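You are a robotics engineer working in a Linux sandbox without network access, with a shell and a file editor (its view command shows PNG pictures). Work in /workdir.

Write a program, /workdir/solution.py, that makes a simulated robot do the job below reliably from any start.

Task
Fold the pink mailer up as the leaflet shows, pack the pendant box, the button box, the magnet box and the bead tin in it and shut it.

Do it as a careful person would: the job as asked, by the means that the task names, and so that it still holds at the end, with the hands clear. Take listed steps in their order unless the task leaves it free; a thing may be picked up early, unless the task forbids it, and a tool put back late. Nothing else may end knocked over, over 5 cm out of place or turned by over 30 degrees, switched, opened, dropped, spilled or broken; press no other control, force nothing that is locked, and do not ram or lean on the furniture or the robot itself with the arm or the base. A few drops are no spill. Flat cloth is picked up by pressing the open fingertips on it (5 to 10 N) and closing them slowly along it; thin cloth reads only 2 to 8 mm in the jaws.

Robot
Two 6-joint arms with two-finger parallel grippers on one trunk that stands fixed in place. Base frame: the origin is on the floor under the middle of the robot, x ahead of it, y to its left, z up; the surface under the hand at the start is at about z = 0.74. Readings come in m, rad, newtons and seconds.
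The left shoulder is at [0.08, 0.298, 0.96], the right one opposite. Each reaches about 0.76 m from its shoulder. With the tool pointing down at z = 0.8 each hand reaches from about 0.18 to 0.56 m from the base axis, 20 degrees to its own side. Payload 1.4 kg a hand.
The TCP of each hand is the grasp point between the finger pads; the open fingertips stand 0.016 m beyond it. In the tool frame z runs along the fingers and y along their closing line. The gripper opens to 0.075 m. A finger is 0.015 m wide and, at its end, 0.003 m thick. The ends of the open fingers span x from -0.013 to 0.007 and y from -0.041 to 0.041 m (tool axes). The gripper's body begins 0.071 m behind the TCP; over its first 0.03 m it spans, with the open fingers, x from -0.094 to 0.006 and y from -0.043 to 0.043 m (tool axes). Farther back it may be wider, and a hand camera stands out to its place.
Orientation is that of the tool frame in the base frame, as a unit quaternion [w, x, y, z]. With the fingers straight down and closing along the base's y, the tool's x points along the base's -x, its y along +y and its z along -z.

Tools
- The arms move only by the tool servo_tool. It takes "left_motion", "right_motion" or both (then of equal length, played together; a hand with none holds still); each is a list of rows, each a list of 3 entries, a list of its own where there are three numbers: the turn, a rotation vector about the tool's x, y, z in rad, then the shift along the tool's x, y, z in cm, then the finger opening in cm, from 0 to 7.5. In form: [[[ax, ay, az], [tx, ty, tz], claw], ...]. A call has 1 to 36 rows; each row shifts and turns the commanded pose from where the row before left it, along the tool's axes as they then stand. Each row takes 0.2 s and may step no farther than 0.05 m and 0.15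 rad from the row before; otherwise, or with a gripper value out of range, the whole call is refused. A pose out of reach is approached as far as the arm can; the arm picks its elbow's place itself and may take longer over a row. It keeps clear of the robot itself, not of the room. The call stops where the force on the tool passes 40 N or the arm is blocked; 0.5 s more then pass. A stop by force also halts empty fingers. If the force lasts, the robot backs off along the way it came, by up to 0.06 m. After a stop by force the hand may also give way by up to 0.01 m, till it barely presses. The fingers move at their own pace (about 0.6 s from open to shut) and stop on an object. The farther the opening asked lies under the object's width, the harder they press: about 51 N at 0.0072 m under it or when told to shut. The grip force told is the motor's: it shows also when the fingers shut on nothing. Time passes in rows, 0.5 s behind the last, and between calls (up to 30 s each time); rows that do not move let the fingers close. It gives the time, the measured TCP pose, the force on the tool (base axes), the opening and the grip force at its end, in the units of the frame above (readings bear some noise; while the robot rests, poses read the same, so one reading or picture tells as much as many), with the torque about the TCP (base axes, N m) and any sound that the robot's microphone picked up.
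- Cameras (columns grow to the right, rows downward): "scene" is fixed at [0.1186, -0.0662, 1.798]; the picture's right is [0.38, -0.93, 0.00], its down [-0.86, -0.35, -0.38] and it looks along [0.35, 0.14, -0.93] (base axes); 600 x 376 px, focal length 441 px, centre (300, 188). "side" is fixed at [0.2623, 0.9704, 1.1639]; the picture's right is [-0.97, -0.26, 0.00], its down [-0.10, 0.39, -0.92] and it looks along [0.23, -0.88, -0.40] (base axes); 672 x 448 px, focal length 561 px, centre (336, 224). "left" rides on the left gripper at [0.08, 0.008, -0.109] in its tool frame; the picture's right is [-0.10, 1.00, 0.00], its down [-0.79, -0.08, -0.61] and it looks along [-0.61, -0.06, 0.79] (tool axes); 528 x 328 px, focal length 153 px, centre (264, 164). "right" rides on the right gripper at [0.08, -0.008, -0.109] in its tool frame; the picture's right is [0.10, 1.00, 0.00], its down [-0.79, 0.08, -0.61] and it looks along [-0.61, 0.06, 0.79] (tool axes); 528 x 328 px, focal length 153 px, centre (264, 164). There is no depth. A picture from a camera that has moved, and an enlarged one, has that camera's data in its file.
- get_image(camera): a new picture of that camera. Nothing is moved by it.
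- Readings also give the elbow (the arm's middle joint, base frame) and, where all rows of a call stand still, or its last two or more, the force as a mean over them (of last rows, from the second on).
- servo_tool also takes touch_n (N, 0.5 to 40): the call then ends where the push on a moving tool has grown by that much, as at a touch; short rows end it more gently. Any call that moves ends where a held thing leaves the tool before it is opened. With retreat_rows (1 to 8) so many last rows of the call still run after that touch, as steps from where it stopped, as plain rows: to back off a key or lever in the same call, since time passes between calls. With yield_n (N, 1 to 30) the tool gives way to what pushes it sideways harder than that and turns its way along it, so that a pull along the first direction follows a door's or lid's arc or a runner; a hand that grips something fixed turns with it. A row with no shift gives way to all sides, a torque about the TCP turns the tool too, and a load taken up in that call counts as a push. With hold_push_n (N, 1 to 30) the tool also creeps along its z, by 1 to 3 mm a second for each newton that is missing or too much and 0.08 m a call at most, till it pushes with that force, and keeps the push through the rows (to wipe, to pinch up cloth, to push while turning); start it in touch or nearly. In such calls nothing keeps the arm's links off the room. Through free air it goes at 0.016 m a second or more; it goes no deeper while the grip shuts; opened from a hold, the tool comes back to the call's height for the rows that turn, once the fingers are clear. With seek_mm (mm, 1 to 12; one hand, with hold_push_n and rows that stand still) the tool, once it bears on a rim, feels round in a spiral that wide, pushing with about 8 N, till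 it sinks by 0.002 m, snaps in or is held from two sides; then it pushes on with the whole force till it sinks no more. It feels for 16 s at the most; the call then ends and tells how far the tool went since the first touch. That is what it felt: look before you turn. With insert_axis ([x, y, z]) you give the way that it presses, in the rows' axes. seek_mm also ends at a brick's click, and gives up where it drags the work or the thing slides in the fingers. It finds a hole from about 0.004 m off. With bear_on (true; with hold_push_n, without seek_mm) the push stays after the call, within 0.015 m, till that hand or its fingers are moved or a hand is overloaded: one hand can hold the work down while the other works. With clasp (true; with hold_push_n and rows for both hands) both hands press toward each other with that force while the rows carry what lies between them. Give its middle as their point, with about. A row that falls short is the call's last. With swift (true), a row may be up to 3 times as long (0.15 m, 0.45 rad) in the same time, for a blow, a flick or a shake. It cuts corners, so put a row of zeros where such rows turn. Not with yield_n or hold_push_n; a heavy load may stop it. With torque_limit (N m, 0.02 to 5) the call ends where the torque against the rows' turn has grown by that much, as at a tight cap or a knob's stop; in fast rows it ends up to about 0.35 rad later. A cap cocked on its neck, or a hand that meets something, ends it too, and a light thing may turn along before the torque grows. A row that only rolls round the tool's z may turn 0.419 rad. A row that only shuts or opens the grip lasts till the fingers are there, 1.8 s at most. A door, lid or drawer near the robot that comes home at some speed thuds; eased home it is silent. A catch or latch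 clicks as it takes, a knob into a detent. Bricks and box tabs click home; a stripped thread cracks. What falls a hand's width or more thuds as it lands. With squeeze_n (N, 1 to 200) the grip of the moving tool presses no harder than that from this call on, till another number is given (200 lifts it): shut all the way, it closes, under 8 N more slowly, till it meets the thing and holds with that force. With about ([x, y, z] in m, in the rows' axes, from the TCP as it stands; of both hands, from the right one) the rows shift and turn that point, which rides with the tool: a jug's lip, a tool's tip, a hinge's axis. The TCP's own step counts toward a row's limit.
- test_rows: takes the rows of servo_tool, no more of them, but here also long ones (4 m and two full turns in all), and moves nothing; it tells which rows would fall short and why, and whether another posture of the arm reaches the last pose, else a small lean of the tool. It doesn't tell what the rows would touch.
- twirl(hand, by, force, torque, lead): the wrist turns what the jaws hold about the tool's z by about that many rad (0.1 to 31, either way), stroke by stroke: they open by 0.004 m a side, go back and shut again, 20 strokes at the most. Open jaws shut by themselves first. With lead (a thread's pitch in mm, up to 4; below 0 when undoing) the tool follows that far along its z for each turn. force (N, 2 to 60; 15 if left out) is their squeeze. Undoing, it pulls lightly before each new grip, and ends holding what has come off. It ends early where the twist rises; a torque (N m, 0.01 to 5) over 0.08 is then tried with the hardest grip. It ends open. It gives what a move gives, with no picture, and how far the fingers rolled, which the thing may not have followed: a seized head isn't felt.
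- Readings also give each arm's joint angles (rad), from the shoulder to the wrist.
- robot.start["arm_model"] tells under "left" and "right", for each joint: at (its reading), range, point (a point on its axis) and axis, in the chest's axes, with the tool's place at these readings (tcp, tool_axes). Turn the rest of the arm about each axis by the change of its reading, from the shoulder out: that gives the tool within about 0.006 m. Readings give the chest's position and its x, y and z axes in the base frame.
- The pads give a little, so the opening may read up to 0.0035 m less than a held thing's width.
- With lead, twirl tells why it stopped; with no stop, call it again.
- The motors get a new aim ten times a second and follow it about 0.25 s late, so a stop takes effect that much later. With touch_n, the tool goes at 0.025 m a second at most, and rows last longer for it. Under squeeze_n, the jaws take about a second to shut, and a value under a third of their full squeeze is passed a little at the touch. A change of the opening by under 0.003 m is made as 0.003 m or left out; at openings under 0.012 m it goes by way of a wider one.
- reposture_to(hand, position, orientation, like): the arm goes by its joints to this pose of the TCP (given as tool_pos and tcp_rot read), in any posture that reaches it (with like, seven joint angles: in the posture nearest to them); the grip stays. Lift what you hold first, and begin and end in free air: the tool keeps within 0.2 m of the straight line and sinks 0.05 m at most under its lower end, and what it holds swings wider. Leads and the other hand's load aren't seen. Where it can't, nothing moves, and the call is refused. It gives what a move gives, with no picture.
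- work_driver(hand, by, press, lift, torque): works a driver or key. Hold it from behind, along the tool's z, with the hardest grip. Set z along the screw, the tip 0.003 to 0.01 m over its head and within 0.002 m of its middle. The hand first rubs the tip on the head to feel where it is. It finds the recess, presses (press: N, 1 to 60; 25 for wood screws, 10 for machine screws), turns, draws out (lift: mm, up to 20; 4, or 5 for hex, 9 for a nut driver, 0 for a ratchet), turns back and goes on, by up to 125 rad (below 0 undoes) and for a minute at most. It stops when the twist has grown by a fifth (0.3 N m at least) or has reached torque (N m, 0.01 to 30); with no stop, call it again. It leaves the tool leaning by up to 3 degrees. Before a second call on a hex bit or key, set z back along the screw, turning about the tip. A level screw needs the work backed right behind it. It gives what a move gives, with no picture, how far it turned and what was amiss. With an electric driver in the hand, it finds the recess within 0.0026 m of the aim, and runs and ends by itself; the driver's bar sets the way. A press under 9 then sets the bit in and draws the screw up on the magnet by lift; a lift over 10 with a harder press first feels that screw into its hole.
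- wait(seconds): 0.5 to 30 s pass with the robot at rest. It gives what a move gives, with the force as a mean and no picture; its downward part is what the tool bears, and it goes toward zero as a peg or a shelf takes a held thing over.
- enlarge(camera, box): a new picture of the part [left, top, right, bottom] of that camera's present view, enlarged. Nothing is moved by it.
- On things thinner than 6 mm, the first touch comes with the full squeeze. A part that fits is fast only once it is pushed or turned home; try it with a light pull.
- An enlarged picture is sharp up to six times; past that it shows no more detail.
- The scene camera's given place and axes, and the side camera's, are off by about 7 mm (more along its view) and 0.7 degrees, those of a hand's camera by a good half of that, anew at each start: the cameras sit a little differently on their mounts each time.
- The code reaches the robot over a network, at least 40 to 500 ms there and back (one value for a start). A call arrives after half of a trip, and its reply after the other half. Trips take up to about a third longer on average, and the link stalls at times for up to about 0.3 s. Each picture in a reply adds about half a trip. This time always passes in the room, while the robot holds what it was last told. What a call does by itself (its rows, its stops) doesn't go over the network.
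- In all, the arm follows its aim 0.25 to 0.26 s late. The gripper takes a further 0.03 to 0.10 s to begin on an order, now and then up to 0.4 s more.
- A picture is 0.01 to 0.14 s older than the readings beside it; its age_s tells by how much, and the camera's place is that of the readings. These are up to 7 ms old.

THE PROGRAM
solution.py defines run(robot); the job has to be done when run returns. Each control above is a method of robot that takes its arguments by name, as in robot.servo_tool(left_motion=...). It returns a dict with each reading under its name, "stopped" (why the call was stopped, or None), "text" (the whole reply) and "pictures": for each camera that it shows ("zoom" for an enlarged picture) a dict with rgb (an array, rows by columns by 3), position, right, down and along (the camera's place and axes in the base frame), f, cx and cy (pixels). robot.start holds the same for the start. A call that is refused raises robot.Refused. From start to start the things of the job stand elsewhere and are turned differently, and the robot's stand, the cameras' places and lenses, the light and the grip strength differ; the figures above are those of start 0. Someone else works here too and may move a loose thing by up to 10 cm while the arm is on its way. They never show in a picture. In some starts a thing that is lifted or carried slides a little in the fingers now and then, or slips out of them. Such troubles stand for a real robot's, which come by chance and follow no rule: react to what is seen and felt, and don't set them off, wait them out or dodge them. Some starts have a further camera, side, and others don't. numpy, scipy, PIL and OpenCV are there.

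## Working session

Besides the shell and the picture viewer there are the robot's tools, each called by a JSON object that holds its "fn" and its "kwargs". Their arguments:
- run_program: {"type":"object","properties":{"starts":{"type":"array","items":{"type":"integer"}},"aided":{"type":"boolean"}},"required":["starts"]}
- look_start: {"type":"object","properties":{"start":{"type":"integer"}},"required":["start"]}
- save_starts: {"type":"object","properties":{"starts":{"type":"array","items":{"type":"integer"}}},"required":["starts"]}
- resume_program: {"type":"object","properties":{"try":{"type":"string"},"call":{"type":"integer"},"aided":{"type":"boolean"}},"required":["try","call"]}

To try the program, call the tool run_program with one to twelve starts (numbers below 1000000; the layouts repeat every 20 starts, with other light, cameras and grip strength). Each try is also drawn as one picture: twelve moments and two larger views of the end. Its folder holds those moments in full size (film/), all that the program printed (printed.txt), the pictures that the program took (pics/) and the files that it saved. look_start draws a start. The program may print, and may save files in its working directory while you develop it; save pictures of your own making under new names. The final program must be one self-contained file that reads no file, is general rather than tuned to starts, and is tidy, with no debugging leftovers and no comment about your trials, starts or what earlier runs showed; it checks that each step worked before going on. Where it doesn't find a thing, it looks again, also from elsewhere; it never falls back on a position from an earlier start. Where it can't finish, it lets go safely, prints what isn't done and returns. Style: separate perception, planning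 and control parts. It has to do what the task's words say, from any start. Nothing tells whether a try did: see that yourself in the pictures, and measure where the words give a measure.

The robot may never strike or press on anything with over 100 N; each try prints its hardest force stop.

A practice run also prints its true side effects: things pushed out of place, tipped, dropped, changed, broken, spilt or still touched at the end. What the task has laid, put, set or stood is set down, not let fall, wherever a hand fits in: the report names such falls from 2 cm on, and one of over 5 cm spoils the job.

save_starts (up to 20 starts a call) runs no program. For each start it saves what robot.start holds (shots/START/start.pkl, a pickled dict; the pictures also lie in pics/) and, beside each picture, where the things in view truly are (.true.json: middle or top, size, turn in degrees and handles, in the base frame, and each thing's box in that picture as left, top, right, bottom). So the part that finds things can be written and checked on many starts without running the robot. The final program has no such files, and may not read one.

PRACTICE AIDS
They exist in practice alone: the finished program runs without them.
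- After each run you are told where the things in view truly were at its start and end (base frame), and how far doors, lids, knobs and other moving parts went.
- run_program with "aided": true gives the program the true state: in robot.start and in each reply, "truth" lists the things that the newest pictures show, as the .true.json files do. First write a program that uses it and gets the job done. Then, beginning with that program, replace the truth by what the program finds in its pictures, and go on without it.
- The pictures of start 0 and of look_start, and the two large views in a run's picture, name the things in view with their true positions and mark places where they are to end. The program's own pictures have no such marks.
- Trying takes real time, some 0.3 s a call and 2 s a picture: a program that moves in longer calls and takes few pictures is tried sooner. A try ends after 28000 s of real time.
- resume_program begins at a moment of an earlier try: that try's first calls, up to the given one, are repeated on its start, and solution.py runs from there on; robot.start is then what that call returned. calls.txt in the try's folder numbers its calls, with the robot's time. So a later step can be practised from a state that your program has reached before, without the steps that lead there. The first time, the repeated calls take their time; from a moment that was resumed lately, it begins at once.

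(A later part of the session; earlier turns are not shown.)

```bash
cd /workdir && cat src/35_plan.py src/80_job.py
```

```text
# ----------------------------------------------------------------------------
# Planning: where a hand has to be, for a mailer in a given state. Places and
# directions are written in the mailer's frame.
# ----------------------------------------------------------------------------

FRONTWARD = (0, -1, 0)


def offset(box, pose, by, w=None):
    return shifted(pose, box.direction(by), w)


def backed(pose, distance, w=None):
    """The pose drawn back along the fingers."""
    return shifted(pose, -distance * pose.R[:, 2], w)


def at_rest(box, hand):
    s = SIDE[hand]
    return box.tool((s * 250, -20, 170), (-s * 0.1, 0.35, -1), (s, -0.7, 0))


def pinning(box, hand, x, y, lean, forward):
    """Shut fingers on the flat card, leaning toward the hand's own side."""
    return box.tool((x, y, BOARD), (-SIDE[hand] * tan(lean), tan(forward), -1), FRONTWARD)


def on_handle(box, w=0.0, slope=0.0):
    """The left hand astride the creased inner wall, with the blank raised by slope about its right end."""
    pose = box.tool((-216, 24, BOARD / 2), (1, 0, 0), FRONTWARD, w, panel="left inner")
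    return moved(nudge(np.r_[0, 0, 0, box.direction((0, slope, 0))], box.world((INNER_EDGE, 0, 0))), pose)


def on_ear(box, wall, angle, bend, w=0.0, lower=None):
    """The right hand astride an ear that is bent against its wall. lower: the gap to the finger beneath."""
    side, skew, y = (1, 15, 88) if wall == "back" else (-1, 28, 98)
    ear = f"right {wall} ear"
    tip = (101, side * y, BOARD / 2 + (0 if lower is None else w / 2 - lower))
    return box.folded({wall: angle, ear: bend}).tool(tip, (-cos(skew), -side * sin(skew), 0), FRONTWARD, w, panel=ear)


def behind_back_wall(box, a):
    """The right hand's shut fingers behind the lid, and from 130 degrees on behind the wall itself. Also the lever."""
    r = np.interp(a, (100, 118, 132), (198, 150, 66))
    gap = max(4.5, 27 * cos(a) + 6 * sin(a))
    tip = (np.interp(a, (70, 100), (30, -10)), FRONT + r * cos(a) + gap * sin(a), max(BOARD / 2 + r * sin(a) - gap * cos(a), 10))
    return box.tool(tip, (np.interp(a, (100, 135), (-1, -0.6)), np.interp(a, (90, 125, 145), (0.25, -0.35, -0.25)), -0.7), FRONTWARD), r


def before_front_wall(box, a, tilt=30.0):
    """The right hand's shut fingers against the front wall: its edge rides up their flank, then their tip pushes."""
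    if a < 90 - tilt:
        y, z = -FRONT - WALL * cos(a) + 22 * sin(tilt) - 8 * cos(tilt), WALL * sin(a) - 22 * cos(tilt) - 8 * sin(tilt)
    else:
        r = np.interp(a, (70, 100), (56, 65))
        y, z = -FRONT - r * cos(a) - 4.5 * sin(a), BOARD / 2 + r * sin(a) - 4.5 * cos(a)
    return box.tool((-45, y, max(z, 8)), (-0.25, tan(tilt), -1), (1, 0, 0))


def on_front_wall(box, hand, w=0.0, a=88.0, x=62.0, lean=30.0):
    """A hand astride the upright front wall."""
    s = SIDE[hand]
    return box.folded({"front": a}).tool((s * x, -RIM + 34, BOARD / 2), (-s * sin(lean), cos(lean), 0), (s, 0, 0), w, panel="front")


def ear_point(box, hand, wall, a, gap, height):
    """A point just outside an ear that is folded by a, in the mailer's frame."""
    ear = f"{hand} {wall} ear"
    flat = (SIDE[hand] * (EAR_FOLD + 35), (FRONT + height) * (1 if wall == "back" else -1), BOARD / 2 - gap)
    return box.local(apply(box.folded({ear: a}).panel_frames()[ear], flat))


def under_wing(box, hand, a, gap=6.0):
    """Shut fingers that come in from the side, below the lid's wing, to start a back ear."""
    s, swing = SIDE[hand], np.interp(a, (0, 50, 100), (0, 12, 35))
    return box.tool(ear_point(box, hand, "back", a, gap, 14), (-s * cos(swing), sin(swing), -tan(45)), (-s * sin(swing), -cos(swing), 0))


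def outside_ear(box, hand, wall, a, gap=0.0):
    """Shut fingers that come from above and push an ear round."""
    s = SIDE[hand]
    forward = 24 if wall == "back" else np.interp(a, (0, 140), (14, -4))
    tip = ear_point(box, hand, wall, a, gap + np.interp(a, (0, 90, 150), (5, 7, 5)), 13 if wall == "back" else 18)
    return box.tool(tip, (-s * tan(38), tan(forward), -1), (s, 0, 0))


def on_back_ear(box, hand, angle):
    """A hand astride a folded back ear, with the back wall at this angle."""
    s, ear = SIDE[hand], hand + " back ear"
    tip = (s * (EAR_FOLD + 33), FRONT + 50, BOARD / 2)
    return box.folded({"back": angle, ear: 90}).tool(tip, (-s * sin(38), -cos(38), 0), (s, 0, 0), panel=ear)


def with_side(box, hand, outer, fold):
    """The mailer with an outer wall raised, and the two folds above it bent by fold in all."""
    top = np.interp(fold, (0, 100, 180), (0, 25, 90))
    return box.folded({hand + " outer": outer, hand + " top": top, hand + " inner": fold - top})


def on_inner(box, hand, outer, fold, w=0.0):
    """A hand astride the free edge of an inner wall."""
    s = SIDE[hand]
    return with_side(box, hand, outer, fold).tool((s * 216, -12, BOARD / 2), (-s, 0.36, 0), FRONTWARD, w, panel=hand + " inner")


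def scooping(box, hand, outer):
    """An open hand with one fingertip on the outer wall. The other finger turns the inner wall over."""
    s = SIDE[hand]
    lean, forward, w, y = (np.interp(outer, (45, 90), values) for values in ((58, 27), (10, 27), (62, 67), (-10, 4)))
    tip = (s * (SIDE_FOLD + 56 * cos(outer) + 3 * sin(outer)), y, BOARD / 2 + 56 * sin(outer) - 3 * cos(outer))
    return box.tool(tip, (-s * tan(lean), tan(forward) / cos(lean), -1), FRONTWARD, w, -s)


def squeezing(box, hand, fold):
    """One finger on the upright outer wall, the other on the inner wall as that comes down."""
    s, lean = SIDE[hand], np.interp(fold, (90, 110, 180), (25, 22, 0))
    flat = (s * (INNER_FOLD + 54), 9, -np.interp(fold, (90, 160), (2.5, 0)))
    tip = box.local(apply(with_side(box, hand, 90, fold).panel_frames()[hand + " inner"], flat))
    return box.tool(tip, (-s * tan(lean), tan(29), -1), FRONTWARD, (SIDE_FOLD + 2 - s * tip[0]) / cos(lean), s)


def on_side_wall(box, hand, w=0.0, y=-8.0, forward=26.0, z=38.0):
    """A hand astride a finished side wall."""
    return box.tool((SIDE[hand] * EAR_FOLD, y, z), (0, tan(forward), -1), FRONTWARD, w)


def over_side_wall(box, hand, w, z, roll=0.0):
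    """A hand astride a rolled side wall, leaning so that its palm can bear on the top. roll turns the fingertips outward."""
    s = SIDE[hand]
    return moved(nudge(np.r_[0, 0, 0, box.direction((0, -s * roll, 0))], box.world((s * EAR_FOLD, 0, 81))), on_side_wall(box, hand, w, 13, 32, z))


def on_tuck(box, hand, w=0.0):
    """A hand astride a corner of the tuck flap."""
    s, lean = SIDE[hand], max(72 - box.folds["back"] - box.folds["lid"] - box.folds["tuck"], 0)
    tip, pointing, camera = (s * 40, TUCK_FOLD + 42, BOARD / 2), (-s * cos(20), -sin(20) * cos(lean), -sin(20) * sin(lean)), (0, -cos(lean), -sin(lean))
    return box.tool(tip, pointing, camera, w, panel="tuck")


def round_wing(box, hand, a, behind=0.0):
    """One finger behind the lid, the other on a wing that is folded by a."""
    s, reach, gap = SIDE[hand], 46, np.interp(a, (0, 90, 160), (4.5, 2.5, 1.5))
    out, ahead = reach * cos(a) + gap * sin(a), BOARD / 2 + reach * sin(a) - gap * cos(a)
    return box.tool((s * (WING_FOLD + out), 184, ahead - behind), (-s, -0.45, 0), (0, -1, 0), max(ahead + 1, 0), s, panel="lid")


def on_rim(box, hand):
    """Shut fingers on top of a side wall, clear of the lid and its wings."""
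    s = SIDE[hand]
    return box.tool((s * 78.5, -18, 81), (-s * tan(33), tan(15), -1), FRONTWARD)


def over_ridge(box, hand, tilt, gap=0.0):
    """One finger on the tuck flap and the other behind the lid."""
    s, frames = SIDE[hand], box.panel_frames()
    front = box.local(apply(frames["tuck"], (s * 25, TUCK_FOLD + 46, -1 - gap)))
    to_lid = np.linalg.inv(frames["lid"]) @ box.frame()
    w = -(apply(to_lid, front)[2] + 1 + gap) / (to_lid[2, :3] @ vec(0, cos(tilt), sin(tilt)))
    return box.tool(front, (-s * tan(32), sin(tilt), -cos(tilt)), (s, 0, 0), np.clip(w, 40, 74), s)


def on_lid(box, hand, tilt, w, back=34.0):
    """The rear finger on the lid, this far from the tuck's fold."""
    s = SIDE[hand]
    tip = box.local(apply(box.panel_frames()["lid"], (s * 25, TUCK_FOLD - back, -1)))
    return box.tool(tip, (-s * tan(32), sin(tilt), -cos(tilt)), (s, 0, 0), w, -s)


def with_lid(box, lid, tuck):
    return box.folded({"back": 89, "lid": lid, "tuck": tuck})


# ---- the things to pack. These places are in the base frame.

LEAN = 26.0  # with which the wedge of the fingers fits between the front wall and the lid
HOVER = 50.0
LOOKOUTS = ((230, 500, 200, 0, 0, 30), (260, 110, 150, 25, 0, 70), (420, 460, 170, 0, 10, 0))


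def over_table(hand, x, y, z, lean, forward, roll):
    """An open hand, y to its own side and z over the table, that leans to that side and has its camera rolled to it."""
    s = SIDE[hand]
    return Pose(vec(x, -s * y, TABLE + z), axes((tan(forward), s * tan(lean), -1), (-cos(roll), -s * sin(roll), 0)), 75.0)


def on_item(xy, heading, lean, z=TABLE + 3.5, w=75.0):
    """A hand that points down and toward the heading, with its fingertips either side of an item."""
    ahead = vec(cos(heading), sin(heading), 0)
    R = axes(ahead * sin(lean) - UP * cos(lean), -ahead)
    return Pose(vec(*xy, z) - R @ FINGERTIP, R, w)


def bearing(hand, xy):
    return np.degrees(np.arctan2(*(xy - shoulder(hand)[:2])[::-1]))


def touches(box, hand, pose, margin=8.0):
    """Whether a hand that comes down to this pose would meet the mailer's raised panels."""
    edges = outline_points(box.panel_frames())
    edges = edges[edges[:, 2] > TABLE + 10]
    points = (np.concatenate([edges - z * UP for z in range(0, 100, 20)]) - pose.p) @ pose.R
    hulls = [ConvexHull(piece).equations for piece in gripper_solids(hand, pose.w)]
    return any(((points @ hull[:, :3].T + hull[:, 3]).max(1) < margin).any() for hull in hulls)


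def grasps(hand, item, others, leans):
    """The ways to take an item, as heading, lean and width, the handiest first."""
    outward, ways = bearing(hand, item.xy), []
    for k in range(12 if item.name == "bead tin" else 4):
        heading = wrap(outward + 30 * k if item.name == "bead tin" else item.yaw + 90 * k)
        width = ITEMS[item.name][1 - k % 2]
        for lean in leans:
            pose = on_item(item.xy, heading, lean)
            leeway = min(joints_for(hand, shifted(pose, z * UP))[1] for z in (0, HOVER))
            gap = min([np.linalg.norm(fingertip(pose, finger)[:2] - other.xy) for finger in (1, -1) for other in others] + [50])
            if leeway > 3:
                cost = abs(wrap(heading - outward)) / 45 + (width - 44) / 16 + abs(lean - LEAN) / 15 + max(13 - leeway, 0) / 5 + (50 - gap) / 4
                ways.append((cost, heading, lean, width))
    return [way[1:] for way in sorted(ways)]


def into_box(box, hand, level, depth):
    """The way of a hand from beside the mailer to just over the stack. Its fingertips are depth above the item's underside."""
    s, top = SIDE[hand], BOARD + level * ITEM_HEIGHT
    places = ((s * 175, -25, 28), (s * 150, -25, WALL + 26), (0, -20, WALL + 26), (0, 0, WALL + 20), (0, 0, max(top + 10, 30)))
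    return [on_item(box.world(place)[:2], box.yaw + 90, LEAN, TABLE + place[2] + depth, 0) for place in places]


def slide_stages(start, goal, count):
    """The flat blank on its way, turning about its hub."""
    stages = []
    for share in np.linspace(0, 1, count):
        yaw = start.yaw + share * wrap(goal.yaw - start.yaw)
        hub = start.world(HUB) + share * (goal.world(HUB) - start.world(HUB))
        stages.append(Mailer(hub - turn(yaw * UP) @ HUB, yaw, start.folds))
    return stages


def next_stroke(box, goal):
    """As far toward the goal as the hands can turn the blank at one go."""
    swing = wrap(goal.yaw - box.yaw)
    yaw = box.yaw + swing / np.ceil(abs(swing) / 50 + 1e-6)
    return Mailer(goal.world(HUB) - turn(yaw * UP) @ HUB, yaw, box.folds)


def finger_spot(hand, stages, edge):
    """The point of the blank by which a hand best drags it through these stages."""
    grid = np.stack(np.meshgrid(np.arange(-230, 231, 10.0), np.arange(-120, 291, 10.0)), -1).reshape(-1, 2)
    spots = vec(*[(*p, BOARD) for p in grid if any(cv2.pointPolygonTest(panel.outline.astype(np.float32), tuple(p), True) > 11 for panel in PANELS.values())])
    places = np.array([stage.world(spots) for stage in stages])
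    ideal = np.array([(min(stage.world(HUB)[0], 400), stage.world(HUB)[1] - 150 * SIDE[hand]) for stage in stages])
    awkward = np.linalg.norm(places[..., :2] - ideal[:, None], axis=-1) + 4 * np.maximum(max(edge + 30, 280) - places[..., 0], 0)
    return spots[awkward.max(0).argmin()]


def clearance(table, box, goal):
    """For each cell of the map, its distance from where the mailer passes or the hands work on it."""
    used = (np.abs(table.y) < 315).astype(np.uint8)
    for _ in range(4):
        for stage in slide_stages(box, next_stroke(box, goal), 12):
            for corners in stage.corners():
                cv2.fillPoly(used, [np.transpose(table.cells(corners[:, :2])[::-1]).astype(np.int32)], 1)
        box = stage
    return ndimage.distance_transform_edt(used == 0) * table.cell


def parking_spot(table, clear, hand, others):
    """A bare place at the hand's side, out of the mailer's way."""
    def distance(xy):
        return np.linalg.norm(table.places - xy, axis=-1)

    bare = table.shown & ~table.taken | np.any([distance(spot) < 50 for spot in table.spots], 0)
    room = np.min([ndimage.distance_transform_edt(bare) * table.cell - 50, clear - 60] + [distance(other.xy) - 105 for other in others], 0)
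    return table.places[np.unravel_index((distance((440, -380 * SIDE[hand])) + 10 * np.maximum(-room, 0)).argmin(), room.shape)]


class Job(Closing):
    def survey(self):
        """Looks at the flat blank from several postures, which shows the errors of arms and cameras."""
        stations = ((330, 300, 170, 5, 0, 0), (420, 250, 90, 35, 10, 0), (300, 130, 110, 5, 25, 70), (450, 130, 120, 15, 0, 80),
                    (320, 200, 70, 20, 15, 20))
        for station in stations:
            self.arms.move({hand: [over_table(hand, *station)] for hand in HANDS})
            self.box = self.eyes.find_flat(self.box)

    def first_place(self):
        """Where the flat blank is worked on: on the table, and short of what stands behind."""
        return Mailer((min(max(335, self.table.front + 50), self.table.back - 318), 0, TABLE), -90)

    def clear_table(self):
        self.find_items(*ITEMS)
        log("table", self.table.front, self.table.back)
        self.clear = clearance(self.table, self.box, self.first_place())
        for name in ITEMS:
            if self.clear[self.table.cells(self.items[name].xy)] < 50:
                self.park(name)

    def place_blank(self):
        goal = self.first_place()
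        for _ in range(9):
            self.arms.move({hand: [at_rest(goal, hand)] for hand in HANDS})
            self.box = self.eyes.find_flat(self.box)
            if np.linalg.norm(self.box.origin - goal.origin) < 10 and abs(wrap(self.box.yaw - goal.yaw)) < 3:
                return
            self.slide(next_stroke(self.box, goal))
        raise Failure("could not slide the blank into place")
```

```bash
cd /workdir && cat src/60_fold.py src/70_close.py
```

```text
class Folding(Packing):
    """Steps 1 to 5 of the leaflet."""

    def crease_side(self, hand, y, forward=0.0, goal=95.0, push=8.0, w=50.0):
        """Lifts the flat inner wall by the friction of one finger's pad against its edge, and so creases its fold."""
        arms, s, radius, edge = self.arms, SIDE[hand], 77.5, INNER_EDGE - 4
        finger = -s

        def at(out, up, inward=0.0, upward=0.0, lean=12.0):
            pose = self.box.tool((s * out, y, up), (-s * tan(lean), tan(forward), -1), FRONTWARD, w, finger)
            return self.exerting(hand, pose, (-s * inward, 0, upward), finger)

        arms.go(hand, at(INNER_EDGE + 10, 100), at(INNER_EDGE + 10, 10))
        arms.go(hand, at(INNER_EDGE + 9, 0), at(INNER_EDGE + 9, 0, 0, -7), speed=50)
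        table = self.box.local(arms.tip(hand, finger))[2]
        say(self, "table %.1f" % table, (hand, finger))
        arms.go(hand, at(INNER_EDGE + 7, table, 2, -2), at(edge, table, 3, -3), at(edge, table, push, -4), speed=50)
        say(self, "edge", (hand, finger))

        def lifted(a):
            """From 40 degrees on, the finger slips down behind the wall."""
            along, across = np.interp(a, (0, 15, 35, 45, 60, 95), (push, 14, 14, 8, 3, 0)), 1.8 * min(1, a / 20)
            r = np.interp(a, (38, 48, 62, 95), (radius, 73, 65, 60))
            return at(edge - radius + r * cos(a) + np.interp(a, (40, 95), (0, 7)), table + r * sin(a),
                      along * cos(a) + across * sin(a), across * cos(a) - along * sin(a), np.interp(a, (0, 25, 36, 55, 95), (12, 2, 2, 20, 24)))

        arms.go(hand, at(edge, table, push, -2), *[lifted(a) for a in (2, 5, 10, 20, 30)], speed=70)
        say(self, "lift 30", (hand, finger))
        for a in (42, 52, 62):
            arms.go(hand, lifted(a - 5), lifted(a), speed=60)
            say(self, "lift %d" % a, (hand, finger))
        arms.go(hand, *[lifted(a) for a in np.linspace(70, goal, 4)], speed=80)
        arms.wait(2)
        say(self, "creased", (hand, finger))
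        arms.go(hand, at(225, 65, lean=24), at(245, 85, lean=22), at(255, 130, lean=20))
        self.box.folds.update({hand + " top": 1, hand + " inner": 42})

    def carry(self, x):
        self.box = Mailer((x, 0, TABLE), -90, self.box.folds)
        self.arms.go("left", on_handle(self.box), speed=100)
        say(self, "carried", "left")

    def crease_by_ear(self, wall, goal, bend=45.0, slope=17.0):
        """The left hand lifts the blank, so that the right one can pinch an ear and turn the wall up by it."""
        arms, box = self.arms, self.box
        ready = offset(box, on_ear(box, wall, 0, bend, 50, 6), (6, 0, 0))
        aside = offset(box, ready, (50, 0, 8))
        arms.move({"left": [on_handle(box), on_handle(box, 0, slope)], "right": [shifted(aside, 110 * UP), shifted(aside, 60 * UP)]})
        tipped(self, slope)
        arms.go("right", aside, ready, speed=100)
        say(self, "astride", "left", "right")
        moving(self, wall)
        tipped(self, 0)
        arms.move({"left": [on_handle(box)], "right": [on_ear(box, wall, 0, bend, 50, 2)]}, speed=120)
        arms.go("right", *[on_ear(box, wall, 0, bend, w, 2) for w in (40, 30, 20, 10)], on_ear(box, wall, 0, bend), squeeze_n=FULL_SQUEEZE)
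        arms.wait(0.5)
        say(self, "ear held", "left", "right")
        arms.go("right", *[shifted(on_ear(box, wall, a, bend), -UP) for a in np.linspace(0, goal, 9)[1:]], speed=100)
        arms.wait(3)
        say(self, wall + " creased", "left", "right")
        rest = (goal - 15) * 0.62
        arms.go("right", on_ear(box, wall, rest + 15, bend), on_ear(box, wall, rest + 4, bend - 12), speed=100)
        self.let_go("right", depth=38)
        box.folds.update({wall: rest - 3, f"right {wall} ear": 0.7 * (bend - 15)})
        moving(self)

    def raise_back(self, goal=159.0):
        arms, box = self.arms, self.box

        def at(a, torque=0.0):
            pose, lever = behind_back_wall(box, a)
            return self.exerting("right", pose, torque / lever * vec(0, -sin(a), cos(a)))

        start = box.folds["back"]
        self.pin("left", -145, 0, 28)
        under = at(start - 8)
        arms.go("right", offset(box, under, (150, -60, 50)), offset(box, under, (120, 0, 0)), under)
        moving(self, "back")
        arms.go("right", *[at(a, 250) for a in (start + 5, 45, 60, 70, 80, 90, 100, 110, 118, 125, 132)], speed=120)
        say(self, "back 132", "right")
        arms.go("right", at(140, 350), at(150, 500), at(goal, 600), speed=40)
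        say(self, "back", "right")
        arms.settle("right", at(goal))
        arms.wait(4)
        say(self, "dwelt", "right", "left")
        arms.go("right", *[at(a) for a in (132, 125, 118, 105, 90, 75)], offset(box, at(75), (200, 0, 0)))
        box.folds.update({"back": 93, "left back ear": -15, "right back ear": -10})
        moving(self)
        self.lift_off("left")
        self.rest()

    def raise_front(self, goal=151.0):
        arms, box = self.arms, self.box

        def at(a, force=0.0):
            return self.exerting("right", before_front_wall(box, a), force * vec(0, sin(a), cos(a)))

        start = box.folds["front"]
        self.pin("left", -145, 0, 28)
        arms.go("right", offset(box, at(start), (0, -10, 100)), offset(box, at(start), (0, -18, 25)), offset(box, at(start), (0, -14, 0)))
        moving(self, "front")
        for angles in (np.linspace(start, 70, 4), (80, 90, 105, 120, 132)):
            arms.go("right", *[at(a, 4) for a in angles], speed=80)
            say(self, "front %d" % angles[-1], "right")
        arms.go("right", at(140, 5), at(goal, 9), speed=50)
        say(self, "front", "right")
        arms.settle("right", at(goal))
        arms.wait(4)
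        say(self, "dwelt", "right", "left")
        arms.go("right", *[at(a) for a in (130, 110, 90, 75)], offset(box, at(75), (0, -10, 80)))
        box.folds.update({"front": 86, "left front ear": -11, "right front ear": -5})
        moving(self)

    def push_round(self, hand, pose_at, angles, force=2.0, dwell=4.0):
        """Takes a fingertip along an arc against a fold, and stays at its end while the fold takes a set."""
        arms = self.arms
        along = [unit(fingertip(pose_at(a + 1)) - fingertip(pose_at(a))) for a in angles]
        arms.go(hand, *[loaded(hand, pose_at(a), force * way) for a, way in zip(angles, along)], speed=70)
        say(self, "pushed to %d" % angles[-1], hand)
        arms.settle(hand, pose_at(angles[-1]))
        arms.wait(dwell)
        say(self, "dwelt", hand, OTHER[hand])

    def start_back_ear(self, hand, goal=105.0):
        arms, box, s = self.arms, self.box, SIDE[hand]
        start = box.folds[hand + " back ear"]
        behind = under_wing(box, hand, start, 22)
        arms.go(hand, offset(box, behind, (s * 65, 0, 100)), offset(box, behind, (s * 60, 0, 20)), behind)
        moving(self, hand + " back ear")
        self.push_round(hand, lambda a: under_wing(box, hand, a), np.linspace(start, goal, 7), dwell=2)
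        clear = under_wing(box, hand, 45, 12)
        arms.go(hand, under_wing(box, hand, 75), clear, offset(box, clear, (s * 45, 0, 25)), offset(box, clear, (s * 60, -20, 80)))
        box.folds[hand + " back ear"] = 56
        moving(self)

    def fold_ear(self, hand, wall, goal=150.0):
        arms, box, s = self.arms, self.box, SIDE[hand]
        ear = f"{hand} {wall} ear"
        start = box.folds[ear]
        ready = outside_ear(box, hand, wall, start, 13)
        arms.go(hand, offset(box, backed(ready, 80), (0, 0, 30)), backed(ready, 70), ready)
        moving(self, ear)
        self.push_round(hand, lambda a: outside_ear(box, hand, wall, a), np.linspace(start, goal, 2 + int((goal - start) / 18)))
        clear = outside_ear(box, hand, wall, 85, 10)
        arms.go(hand, *[outside_ear(box, hand, wall, a) for a in (130, 110, 95)], clear, backed(clear, 80), speed=120)
        box.folds[ear] = 89
        moving(self)

    def hold(self, hand):
        """Takes the mailer by a finished side wall, or else by the front wall."""
        box = self.box
        self.held = on_side_wall(box, hand, 0, 12, 46) if box.folds[hand + " inner"] > 80 else on_front_wall(box, hand)
        if np.linalg.norm(self.arms.tip(hand) - fingertip(self.held)) > 15:
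            self.grip(hand, self.held)
        else:
            self.arms.go(hand, self.held._replace(w=self.arms.aim(hand).w), self.held)
        miss = self.arms.tip(hand) - fingertip(self.held)
        self.held_at = box.local(self.arms.tip(hand) - self.held.R[:, 1] * (miss @ self.held.R[:, 1]))
        self.track(hand)

    def track(self, holder):
        """The mailer goes with the hand that holds it."""
        self.box.origin[:2] += (self.arms.tip(holder) - self.box.world(self.held_at))[:2]

    def against_hold(self, hand, poses, forces, finger=0, **options):
        """Takes a hand through poses in which it exerts these forces, while the other hand bears them."""
        forces = np.broadcast_to(forces, (len(poses), 3))
        return self.arms.move({hand: [self.exerting(hand, pose, force, finger) for pose, force in zip(poses, forces)],
                               OTHER[hand]: [self.exerting(OTHER[hand], self.held, -force) for force in forces]}, **options)

    def right_back_wall(self, hand, goal=92.0, w=44.0):
        """Turns the back wall upright by a folded ear, and keeps hold of that."""
        arms, box = self.arms, self.box
        start = box.folds["back"]
        self.grip(hand, on_back_ear(box, hand, start), w)
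        moving(self, "back")
        arms.go(hand, *[on_back_ear(box, hand, a) for a in np.linspace(start, goal, 4)[1:]], speed=60)
        arms.settle(hand, on_back_ear(box, hand, goal))
        say(self, "upright", hand, OTHER[hand])
        box.folds.update({"back": goal, hand + " back ear": 90})
        moving(self)

    def crease_outer(self, hand, goal=78.0):
        """Turns the outer wall up by the creased inner one."""
        arms, box, s = self.arms, self.box, SIDE[hand]
        fold = box.folds[hand + " top"] + box.folds[hand + " inner"]
        self.grip(hand, on_inner(box, hand, 0, fold))
        moving(self, hand + " outer")
        angles = np.linspace(0, goal, 8)[1:]
        self.against_hold(hand, [on_inner(box, hand, a, 34 - a / 6) for a in angles], [1.5 * vec(-s * sin(a), 0, cos(a)) for a in angles], speed=120)
        arms.wait(3)
        say(self, "outer creased", hand, OTHER[hand])
        self.against_hold(hand, [on_inner(box, hand, a, 34 - a / 6) for a in (66, 55, 44)], (0, 0, 0), speed=120)
        self.let_go(hand, depth=35)
        say(self, "let go", hand)
        box.folds.update(with_side(box, hand, 41, 27).folds)
        moving(self)

    def roll_side(self, hand):
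        """Raises the outer wall, turns the inner one over the ears, and squeezes the two together."""
        arms, box, s = self.arms, self.box, SIDE[hand]
        self.hold(OTHER[hand])
        self.crease_outer(hand)
        ready = offset(box, scooping(box, hand, 42), (s * 100, 0, 0))
        arms.go(hand, offset(box, ready, (0, 0, 60)), ready)
        moving(self, hand + " outer")
        self.against_hold(hand, [scooping(box, hand, 42)], (-s * 1.5, 0, 0), -s, speed=100)
        say(self, "scoop", (hand, -s), OTHER[hand])
        self.against_hold(hand, [scooping(box, hand, a) for a in (52, 62, 72, 81, 90)], [(-s * f, 0, 0) for f in (2, 2.5, 3, 3.5, 4)], -s, speed=70)
        say(self, "scooped", (hand, -s), OTHER[hand])
        self.track(OTHER[hand])
        self.against_hold(hand, [squeezing(box, hand, fold) for fold in (95, 105, 120, 135, 150, 160)], (-s * 3, 0, 0), -s, speed=70)
        self.track(OTHER[hand])
        self.against_hold(hand, [over_side_wall(box, hand, w, z) for w, z in ((26, 27), (16, 24))], (-s * 1, 0, 0), speed=60)
        self.track(OTHER[hand])
        say(self, "rolled", hand, OTHER[hand])
        box.folds.update(with_side(box, hand, 90, 180).folds)
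        moving(self)

    def lock_side(self, hand):
        """Squeezes the rolled wall lightly, which brings its tab over the slot, and presses it down with the palm."""
        arms, box = self.arms, self.box

        def pressing(force, roll, w=0.0):
            return loaded(hand, over_side_wall(box, hand, w, 9, roll), -force * UP, point=PALM)

        arms.heard = ""
        for squeeze, roll in ((5, 2), (8, 3), (3, 5)):
            arms.go(hand, over_side_wall(box, hand, 16, 18, roll), speed=40)
            arms.go(hand, over_side_wall(box, hand, 0, 18, roll), squeeze_n=squeeze, may_stop=True)
            arms.wait(0.5)
            say(self, "closed", hand, OTHER[hand])
            for force in (2, 8, 14, 19, 23):
                stopped = arms.go(hand, pressing(force, roll), speed=40, may_stop=True)
                say(self, "press %s" % force, hand)
                if stopped or "click" in arms.heard:
                    break
            if "click" in arms.heard:
                arms.go(hand, pressing(force, 0, 12), pressing(22, 0, 12), speed=40, may_stop=True)
                arms.wait(3)
                say(self, "pressed home", hand)
            arms.go(hand, pressing(0, 0), over_side_wall(box, hand, 16, 13), speed=80, squeeze_n=FULL_SQUEEZE)
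            arms.go(hand, over_side_wall(box, hand, 16, 22), speed=40)
            say(self, "eased", hand)
            if "click" in arms.heard:
                return
        raise Failure("the tab of the %s wall did not click home" % hand)


class Closing(Folding):
    """Steps 6 and 7 of the leaflet."""

    def move_box(self, x):
        self.hold("left")
        self.box = Mailer((x, 0, TABLE), -90, self.box.folds)
        self.held = on_side_wall(self.box, "left", 0, 12, 46)
        self.arms.go("left", self.held, speed=100)
        self.arms.settle("left", self.held)

    def fold_wing(self, hand, goal=163.0):
        """Sweeps a wing round with one finger, by opening and shutting the hand, while the other finger backs the lid."""
        arms, box = self.arms, self.box
        start = box.folds[hand + " wing"]
        ready = round_wing(box, hand, start, 14)
        arms.go(hand, offset(box, backed(ready, 65), (0, -40, 0)), backed(ready, 45), ready)
        moving(self, hand + " wing")
        for angles in (np.linspace(start, 90, 7), np.linspace(105, goal, 5)):
            arms.go(hand, *[round_wing(box, hand, a) for a in angles], speed=50)
            say(self, "wing %d" % angles[-1], (hand, SIDE[hand]), OTHER[hand])
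        arms.wait(4)
        say(self, "dwelt", hand)
        clear = round_wing(box, hand, 80)
        arms.go(hand, *[round_wing(box, hand, a) for a in (145, 125, 105)], clear, backed(clear, 60), speed=100)
        box.folds[hand + " wing"] = 98
        moving(self)

    def press_rim(self, hand, force=14):
        pose = on_rim(self.box, hand)
        self.arms.go(hand, shifted(backed(pose, 70), 20 * UP), shifted(pose, 10 * UP))
        self.arms.settle(hand, shifted(pose, 10 * UP))
        self.arms.go(hand, pose, loaded(hand, pose, -force * UP), speed=50)
        say(self, "rim", hand)

    def fold_tuck(self, hand, goal=101.0):
        arms, box = self.arms, self.box
        now = box.folds["lid"], box.folds["tuck"]
        moving(self, "back")
        arms.go(hand, *[on_tuck(with_lid(box, *folds), hand) for folds in np.linspace(now, (-20, goal), 8)[1:]], speed=100)
        arms.wait(4)
        say(self, "tuck", hand, OTHER[hand])
        arms.go(hand, *[on_tuck(with_lid(box, *folds), hand) for folds in ((-12, 80), (-5, 62))], speed=100)
        self.let_go(hand, depth=45)
        box.folds.update({"lid": -3, "tuck": 57})
        moving(self)

    def shut_lid(self, hand):
        """Squeezes the tuck toward the lid till its tip has passed behind the front wall, then presses the lid down."""
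        arms, box = self.arms, self.box
        ready = over_ridge(box, hand, 8, 12)
        arms.go(hand, offset(box, backed(ready, 40), (0, -10, 15)), ready)
        moving(self, "back")
        states = [(box.folds["lid"], box.folds["tuck"], 8), (2, 85, 2), (10, 107, -2), (36, 109, 15), (59, 108, 30)]
        for first, last in zip(states, states[1:]):
            arms.go(hand, *[over_ridge(with_lid(box, lid, tuck), hand, tilt) for lid, tuck, tilt in np.linspace(first, last, 4)[1:]], speed=60)
            say(self, "ridge %s" % (last,), (hand, SIDE[hand]), OTHER[hand])

        def pressing(lid, tilt, w, force):
            return self.exerting(hand, on_lid(with_lid(box, lid, 90), hand, tilt, w), force * vec(0, -cos(lid), -sin(lid)), -SIDE[hand])

        for state in ((62, 27, 56, 2), (66, 20, 65, 3), (70, 12, 74, 3), (77, 4, 74, 4), (84, -2, 74, 4), (90, -8, 74, 4), (90, -8, 74, 8)):
            arms.go(hand, pressing(*state), speed=50)
            say(self, "down %s" % (state,), (hand, -SIDE[hand]))
        arms.wait(4)
        say(self, "pressed", (hand, -SIDE[hand]))
        box.folds.update({"lid": 90, "tuck": 90})
        self.lift_off(*HANDS, height=70)
        self.rest()
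```

```bash
cd /workdir && cat src/55_pack.py dev/devx.py dev/mk.sh dev/lg.sh
```

```text
class Packing(Moves):
    """Finds the items, puts them aside and stacks them in the mailer."""

    def look_for(self, *names):
        """Looks over the table, with the arms out of the way, till all of these have been seen. Gives those that weren't."""
        missing = {name: self.items[name].xy if name in self.items else self.box.origin[:2] for name in names}
        for lookout in LOOKOUTS:
            self.arms.move({hand: [over_table(hand, *lookout)] for hand in HANDS})
            table, items = self.eyes.scan_table(self.box, missing)
            self.table = self.table or table
            self.items.update(items)
            missing = {name: place for name, place in missing.items() if name not in items}
            if not missing:
                break
        return list(missing)

    def find_items(self, *names):
        missing = self.look_for(*names)
        if missing and self.look_for(*missing):
            raise Failure("could not find the " + " or the ".join(missing))

    def others(self, name):
        return [item for item in self.items.values() if item.name != name]

    def reach_for(self, hand, item, leans):
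        """Brings the open hand over an item. Gives the grasp, or None if there is none."""
        for heading, lean, width in grasps(hand, item, self.others(item.name), leans):
            pose = on_item(item.xy, heading, lean)
            way = [shifted(pose, z * UP) for z in (HOVER + 60, HOVER)]
            if not touches(self.box, hand, pose) and self.arms.can_go(hand, *way, pose, shifted(pose, (-24, 0, -2))):
                self.arms.go(hand, *way)
                return heading, lean, width
        return None

    def drag_nearer(self, hand, item):
        """Pulls an item that no grasp reaches toward the middle of the hand's range, with a fingertip on its top."""
        arms, s = self.arms, SIDE[hand]
        outward = turn(bearing(hand, item.xy) * UP)
        pull = 60 * unit(vec(430, -330 * s, 0) - (*item.xy, 0))
        for lean in (20, 0, 35, 50):
            R = outward @ axes((sin(lean), 0, -cos(lean)), (0, -s, 0))
            pose = Pose(vec(*item.xy, TABLE + ITEM_HEIGHT) + pull / 8 - R @ FINGERTIP, R, 0.0)
            way = [shifted(pose, 90 * UP), shifted(pose, 10 * UP)]
            if not touches(self.box, hand, pose, 3) and arms.can_go(hand, *way, pose, shifted(pose, pull)):
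                arms.go(hand, *way)
                arms.go(hand, loaded(hand, pose, -5 * UP), loaded(hand, shifted(pose, pull), pull / 30 - 5 * UP), speed=50, may_stop=True)
                say(self, "dragged", hand)
                self.lift_off(hand)
                return
        raise Failure("the %s lies out of reach" % item.name)

    def pick(self, name, leans):
        """Takes an item, where the hand's own camera shows it. Gives the hand and the grasp, or None if it needs other leans."""
        arms = self.arms
        for _ in range(8):
            item = self.items[name]
            hand = "left" if item.xy[1] > 0 else "right"
            grasp = self.reach_for(hand, item, leans)
            if not grasp and len(leans) == 1:
                return None
            if grasp:
                seen = self.eyes.identify([name], item.xy, 24, hand)
                if seen:
                    self.items[name] = seen
                    heading, lean, width = grasp
                    swing = 0 if name == "bead tin" else wrap(seen.yaw - item.yaw, 90 if name == "magnet box" else 180)
                    if abs(swing) > 12 or np.linalg.norm(seen.xy - item.xy) > 14:
                        continue
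                    if self.close_on(hand, on_item(seen.xy, heading + swing, lean), width):
                        return hand, heading + swing, lean, width
                arms.shift(hand, 80 * UP)
            else:
                self.drag_nearer(hand, item)
            self.find_items(name)
        raise Failure("could not take hold of the " + name)

    def close_on(self, hand, pose, width):
        arms = self.arms
        if not arms.go(hand, shifted(pose, 22 * UP), may_stop=True):
            arms.settle(hand, shifted(pose, 22 * UP))
            arms.shift(hand, -22 * UP, touch_n=10, may_stop=True)
        say(self, "down", hand)
        if arms.tip(hand)[2] < TABLE + 10:
            arms.shift(hand, 0 * UP, w=0, squeeze_n=ITEM_SQUEEZE, may_stop=True)
            say(self, "closed on %d" % width, hand)
            if self.holds(hand, width):
                return True
        arms.shift(hand, 0 * UP, w=75, may_stop=True)
        arms.shift(hand, HOVER * UP)
        return False

    def holds(self, hand, width):
        return -5 < self.arms.as_read(hand).w - width < 3

    def bring(self, hand, width, *poses, **options):
        """Carries the item through these poses. Tells whether it is still in the fingers."""
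        stopped = self.arms.go(hand, *poses, carrying=True, may_stop=True, **options)
        say(self, "brought", hand)
        return self.holds(hand, width) and "left the tool" not in (stopped or "")

    def set_down(self, hand, width, z):
        """Lowers the held item till it bears, the fingertips no lower than z, and lets go."""
        arms = self.arms
        done = self.bring(hand, width, shifted(arms.aim(hand), (z - arms.tip(hand)[2]) * UP), speed=20, touch_n=5)
        arms.go(hand, arms.pose(hand)._replace(w=min(width + 12, 75)))
        return done

    def park(self, name):
        """Sets an item down at the side, where it is out of the way and easy to take."""
        arms = self.arms
        for _ in range(4):
            hand, heading, lean, width = self.pick(name, (LEAN, 32, 38, 13, 0, -7))
            item, z = self.items[name], arms.tip(hand)[2]
            spot = parking_spot(self.table, self.clear, hand, self.others(name))
            swing = wrap(bearing(hand, spot) - bearing(hand, item.xy))
            for swing in (swing, 0, -heading):
                way = [on_item(xy, heading + a, lean, z + up, 0) for xy, a, up in ((item.xy, 0, 28), (spot, swing, 28), (spot, swing, 8))]
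                if arms.can_go(hand, *way):
                    break
            done = self.bring(hand, width, *way, speed=150) and self.set_down(hand, width, z - 3)
            arms.shift(hand, 100 * UP)
            if done:
                self.items[name] = item._replace(xy=spot, yaw=item.yaw + swing)
                return
            self.find_items(name)
        raise Failure("could not put the %s aside" % name)

    def stow(self, name, level):
        """Takes an item to the stack in the middle of the mailer."""
        arms, box = self.arms, self.box
        grasp = self.pick(name, (LEAN,))
        if not grasp:
            self.park(name)
            return
        hand, _, _, width = grasp
        depth = arms.tip(hand)[2] - TABLE
        way = into_box(box, hand, level, depth)
        if self.bring(hand, width, shifted(arms.aim(hand), 28 * UP), *way[:-1], speed=150):
            arms.settle(hand, way[-2], carrying=True, may_stop=True)
            if self.holds(hand, width) and self.bring(hand, width, shifted(arms.aim(hand), way[-1].p - way[-2].p), speed=80):
                self.set_down(hand, width, TABLE + BOARD + depth - 3)
        say(self, "stowed", hand)
        arms.shift(hand, max(TABLE + WALL + 30 - arms.tip(hand)[2], 0) * UP, speed=120)
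        if abs(box.local(arms.tip(hand))[0]) < 175:
            arms.go(hand, *[shifted(pose, 10 * UP, arms.aim(hand).w) for pose in way[2:0:-1]])

    def pack(self):
        """Stacks the items in the mailer. One that shows neither there nor on the table is noted."""
        level = 0
        for name in ITEMS:
            self.find_items(name)
            for _ in range(6):
                self.stow(name, level)
                self.arms.move({hand: [over_table(hand, *LOOKOUTS[0])] for hand in HANDS})
                if self.eyes.identify([name], self.box.origin[:2], 24, z=TABLE + BOARD + (level + 1) * ITEM_HEIGHT):
                    level += 1
                    break
                if self.look_for(name):
                    self.doubts.append("the %s is neither on the table nor to be seen in the mailer" % name)
                    break
            else:
                raise Failure("could not pack the " + name)
            del self.items[name]

# ---- development aids
import os, sys, glob, pickle, builtins, time
np.set_printoptions(precision=1,suppress=True,linewidth=220)
def log(*a):
    if os.environ.get('DRY'): builtins.print(*a); return
    with open('log.txt','a') as f: builtins.print(*a,file=f)
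def startno():
    m=re.search(r'start(\d+)',os.getcwd()); return int(m.group(1)) if m else int(os.environ.get('START',16))
TN={'front wall':'front','back wall':'back','lid':'lid','tuck flap':'tuck'}
for _h in HANDS: TN.update({_h+' front ear':_h+' front ear',_h+' back ear':_h+' back ear',_h+' lid wing':_h+' wing',_h+' outer wall':_h+' outer',_h+' wall top':_h+' top',_h+' inner wall':_h+' inner'})
def short(n): return {'front':'FW','back':'BW','lid':'LID','tuck':'TK'}.get(n) or ''.join(w[0] for w in n.split()).upper()
class Spy:
    """wraps the robot: keeps truth, counts calls, records"""
    def __init__(s,robot):
        s.r=robot; s.start=robot.start; s.Refused=robot.Refused; s.n=0; s.things={}; s.fresh={}; s.rec=[]; s.note(robot.start); s.last=robot.start
    def note(s,r):
        if r.get('truth'):
            s.fresh={t['name']:t for t in r['truth']}; s.things.update(s.fresh)
    def folds(s,fresh=True): return {TN[n[12:]]:t['now'] for n,t in (s.fresh if fresh else s.things).items() if 'now' in t and n[12:] in TN}
    def __getattr__(s,name):
        def f(**k):
            r=getattr(s.r,name)(**k); s.n+=1; s.note(r)
            if 'time' in r: s.last=r
            extra=[l for l in r['text'].split('\n') if l and not re.match(r'(time|left_|right_|chest|left joints|right joints|stops so far|picture|camera)',l) and 'changed by as much' not in l]
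            if extra and name not in('get_image','enlarge','test_rows'): log('   [%d]'%s.n,' / '.join(extra)[:260])
            return r
        return f
def truth(s):
    """true base pose in my frame"""
    m=s.fresh.get('pink mailer')
    if not m: return None
    G=s.__dict__.get('gauge',np.eye(4)); return apply(G,np.array(m['centre'])*1000),m['yaw']+np.degrees(np.arctan2(G[1,0],G[0,0])),m['tilt']
def say(job,tag,*hands):
    if os.environ.get('DRY'): return
    s=job.arms.robot; a=job.arms; o='%d t%.0f %s'%(s.n,a.reading['time'],tag); b=job.box; M=b.frame()[:3,:3]
    I=lambda v:','.join('%d'%x for x in np.round(v))
    for h in hands:
        f=0
        if isinstance(h,tuple): h,f=h
        p=a.pose(h); o+=' |%s %s lag %s F %s'%(h[0],I(b.local(fingertip(p,f))),I(a.lag(h)@M),I(a.force(h)@M))+(' w%.0f'%p.w if p.w>2 else '')
    m=truth(s)
    if m:
        d=b.local(m[0]); dy=wrap(m[1]-b.yaw)
        if np.abs(d[:2]).max()>1.5 or abs(dy)>.6 or m[2]: o+=' |box %s %+.0f t%s'%(I(d),dy,m[2])
    seen=s.__dict__.setdefault('said',{}); ch={n:v for n,v in s.folds().items() if abs(v-seen.get(n,0))>1.5}; seen.update(ch)
    log(o,'|',' '.join('%s=%.0f'%(short(n),v) for n,v in ch.items()))
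def seen(eyes,fit):
    s=eyes.arms.robot; m=s.fresh.get('pink mailer'); b=fit.box; o='   see %d (%.0f,%.0f,%.1f) sc %.2f'%(s.n,*b.origin[:2],b.yaw,fit.score())
    if m and 'scene' in [n[0] for n in fit.names]:
        s.gauge=b.frame()@np.linalg.inv(Mailer((m['centre'][0]*1000,m['centre'][1]*1000,TABLE),m['yaw']).frame())
    elif m: t=truth(s); o+=' miss %s %.1f'%(b.local(t[0])[:2],wrap(t[1]-b.yaw))
    T=s.folds(False)
    o+=' '+' '.join('%s=%.0f/%.0f'%(short(n),v,T.get(n,0)) for n,v in b.folds.items() if (n in fit.names and abs(v)>3) or abs(v-T.get(n,0))>3)
    log(o)
    s.looks=s.__dict__.get('looks',0)+1
    pickle.dump(dict(views=[dict(rgb=v.rgb.astype(np.uint8),f=v.f,centre=v.centre,given=v.given,name=v.name,pose=v.pose and tuple(v.pose),hidden=np.packbits(v.hidden)) for v in fit.views],errors=fit.known,
        start=(fit.start.origin,fit.start.yaw,fit.start.folds),truth=truth(s),folds=T,things=s.things,gauge=s.__dict__.get('gauge')),open('see_%03d.pkl'%s.n,'wb'))
def seen_item(eyes,view,fits):
    s=eyes.arms.robot; b=max(fits,key=lambda i:i.score); t=s.fresh.get(b.name) or s.things.get(b.name); o='   item %d %s %s (%.0f,%.0f,%.0f) '%(s.n,view.name,b.name[:3],*b.xy,b.yaw)+' '.join('%.2f'%f.score for f in fits)
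    if t:
        G=s.__dict__.get('gauge',np.eye(4)); c=apply(G,np.array(t['centre'])*1000); o+=' miss %s'%(c[:2]-b.xy)
        if b.name!='bead tin': o+=' %.0f'%wrap(t['yaw']+np.degrees(np.arctan2(G[1,0],G[0,0]))-b.yaw,90)
    log(o); v=view
    pickle.dump(dict(views=[dict(rgb=v.rgb.astype(np.uint8),f=v.f,centre=v.centre,given=v.given,name=v.name,pose=v.pose and tuple(v.pose),hidden=np.packbits(v.hidden))],errors=eyes.errors,start=((0,0,0),0),fits=[tuple(f) for f in fits],things=s.things,gauge=s.__dict__.get('gauge')),open('item_%03d.pkl'%s.n,'wb'))
def tipped(job,a): job.tipped=a
def moving(job,*names): job.moving=names
def snap(job,X=(0,0,50),size=450,cam='side'):
    s=job.arms.robot
    if os.environ.get('DRY'): return s.snap(job)
    if 'cams' not in s.__dict__: s.cams=dict(s.start['pictures'])
    if cam not in s.cams or cam in HANDS: 
        try: s.cams[cam]=s.get_image(camera=cam)['pictures'][cam]
        except s.Refused: return snap(job,X,size,'scene')
        if cam in HANDS: return
    p=s.cams[cam]; d=job.box.world(X)/1000-p['position']; z=d@p['along']; H,W=p['rgb'].shape[:2]
    u=np.array([p['cx']+p['f']*(d@p['right'])/z,p['cy']+p['f']*(d@p['down'])/z]); hh=min(H/2,size/2000*p['f']/z); hw=hh*W/H
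    u=np.clip(u,[hw,hh],[W-hw,H-hh]); s.enlarge(camera=cam,box=[int(u[0]-hw),int(u[1]-hh),int(u[0]+hw),int(u[1]+hh)])
def checkpoint(job,tag):
    s=job.arms.robot
    if os.environ.get('DRY'): log('== ',tag); return
    st=dict(tag=tag,n=s.n,time=s.last['time'],told={h:tuple(v) for h,v in job.arms.told.items()},errors=job.arms.errors,doubt=job.eyes.doubt,gauge=s.__dict__.get('gauge'),whole={k:{**v.__dict__,'pose':v.pose and tuple(v.pose),'rgb':0,'pink':0,'colour':0} for k,v in job.eyes.whole.items()},table=job.table and job.table.__dict__,items={k:tuple(v) for k,v in job.items.items()},box=job.box and (job.box.origin,job.box.yaw,job.box.folds),things=s.things,said=s.__dict__.get('said',{}),
            cams={k:v for k,v in s.__dict__.get('cams',s.start['pictures']).items() if k in('side','scene')},extra={k:v for k,v in job.__dict__.items() if k in('clear','held_at','doubts')},held=tuple(job.__dict__.get('held') or ()))
    pickle.dump(st,open('ck_%03d_%s_t%.2f.pkl'%(s.n,tag,st['time']),'wb')); log('== checkpoint',tag,'call',s.n,'t%.0f'%st['time'])
def revive(c,d):
    o=c.__new__(c); o.__dict__.update(d); return o
def begin(robot):
    s=Spy(robot); t=robot.start['time']
    if t<1: return Job(s),None
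    run,tag=open('/workdir/dev/from').read().split()
    st=pickle.load(open(glob.glob('/workdir/runs/%s_start%d/ck_*_%s_t*.pkl'%(run,startno(),tag))[0],'rb')); assert abs(st['time']-t)<8,(st['time'],t)
    if 'left_tool_pos' not in s.start: s.start={**s.start,**robot.wait(seconds=.5)}; st['n']+=1
    job=Job.__new__(Job); a=job.arms=Arms(s); a.errors=st['errors']; a.told={h:Pose(*v) for h,v in st['told'].items()}
    e=job.eyes=Eyes.__new__(Eyes); e.arms=a; e.errors=a.errors; e.doubt=st['doubt']; e.whole={k:revive(View,{**v,'pose':v['pose'] and Pose(*v['pose'])}) for k,v in st['whole'].items()}; job.table=st['table'] and revive(TableMap,st['table']); job.items={k:Item(*v) for k,v in st['items'].items()}
    job.box=Mailer(*st['box']); s.things={**st['things'],**s.things}; s.said=st['said']; s.cams=st['cams']; s.n=st['n']; s.gauge=st['gauge']; job.__dict__.update(st['extra']); job.held=st.get('held') and Pose(*st['held'])
    log('resumed at',st['tag'],st['n']); return job,st['tag']
def stages(job,at,steps):
    names=[n for n,f in steps]; stop=open('/workdir/dev/stop').read().strip() if not os.environ.get('DRY') else ''
    for n,f in steps[names.index(at) if at else 0:]:
        try:
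            checkpoint(job,n)
            if n==stop or f is None: return
            f()
        except Exception as e:
            import traceback; log('FAILURE',repr(e),[(x.name,x.lineno) for x in traceback.extract_tb(e.__traceback__)[-4:]]); return
    checkpoint(job,'end')
def loadsee(f):
    d=pickle.load(open(f,'rb')); V=[]
    for x in d['views']:
        v=View(dict(rgb=x['rgb'],f=x['f'],cx=x['centre'][0],cy=x['centre'][1],right=x['given'][:3,0],down=x['given'][:3,1],along=x['given'][:3,2],position=x['given'][:3,3]/1000),x['name'],x['pose'] and Pose(*x['pose']))
        v.hidden=np.unpackbits(x['hidden'])[:v.hidden.size].reshape(v.hidden.shape); v.camera=v.placed(d['errors']); V.append(v)
    d['views']=V; d['start']=Mailer(*d['start']); return d
def overlay(view,box,scale=1):
    img=np.ascontiguousarray(np.clip(view.rgb,0,255).astype(np.uint8)[...,::-1]); img[view.hidden>0]=img[view.hidden>0]*.6+np.array([60,0,0])
    img=cv2.resize(img,None,fx=scale,fy=scale,interpolation=cv2.INTER_CUBIC)
    i,px,n,d=pink_borders(view,box)
    if len(i):
        o,w=find_steps(view,px,n,np.clip(2.5*d,2.5,80))
        for p,oo,ww,dd in zip(px,o,w,d): cv2.circle(img,tuple(((p*scale-.5)*16).astype(int)),20,(0,255,0) if ww>.4 and abs(oo)<1.8*np.hypot(.5,.8*dd) else (255,0,0),-1,cv2.LINE_AA,4)
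    return img
def loadpic(f):
    import json; from PIL import Image
    d=json.load(open(f[:-4]+'.json')); d['rgb']=np.array(Image.open(f).convert('RGB')); return d
def sheet(ims,cols,out='/workdir/pics/m.png'):
    H=max(i.shape[0] for i in ims); W=max(i.shape[1] for i in ims); ims=[np.pad(i,((0,H-i.shape[0]),(0,W-i.shape[1]),(0,0))) for i in ims]; ims+=[ims[0]*0]*(-len(ims)%cols)
    cv2.imwrite(out,np.vstack([np.hstack(ims[i:i+cols]) for i in range(0,len(ims),cols)]))
#!/bin/bash
# mk.sh [main] -> solution.py (development build)
cd /workdir; cat src/[0-8]*.py dev/devx.py ${1:-dev/main.py} > solution.py; python3 -m py_compile solution.py
#!/bin/bash
# lg.sh [from-stage] : logs of the newest run
cd /workdir/runs; n=$(ls | tail -1 | cut -d_ -f1)
for d in ${n}_start*; do echo "#### $d"; if [ -n "$1" ]; then sed -n "/checkpoint $1/,\$p" $d/log.txt; else cat $d/log.txt; fi | sed 's/hand out of reach, approached as far as the arm can/OOR/; s/== checkpoint/==/' | cut -c1-200; done
```

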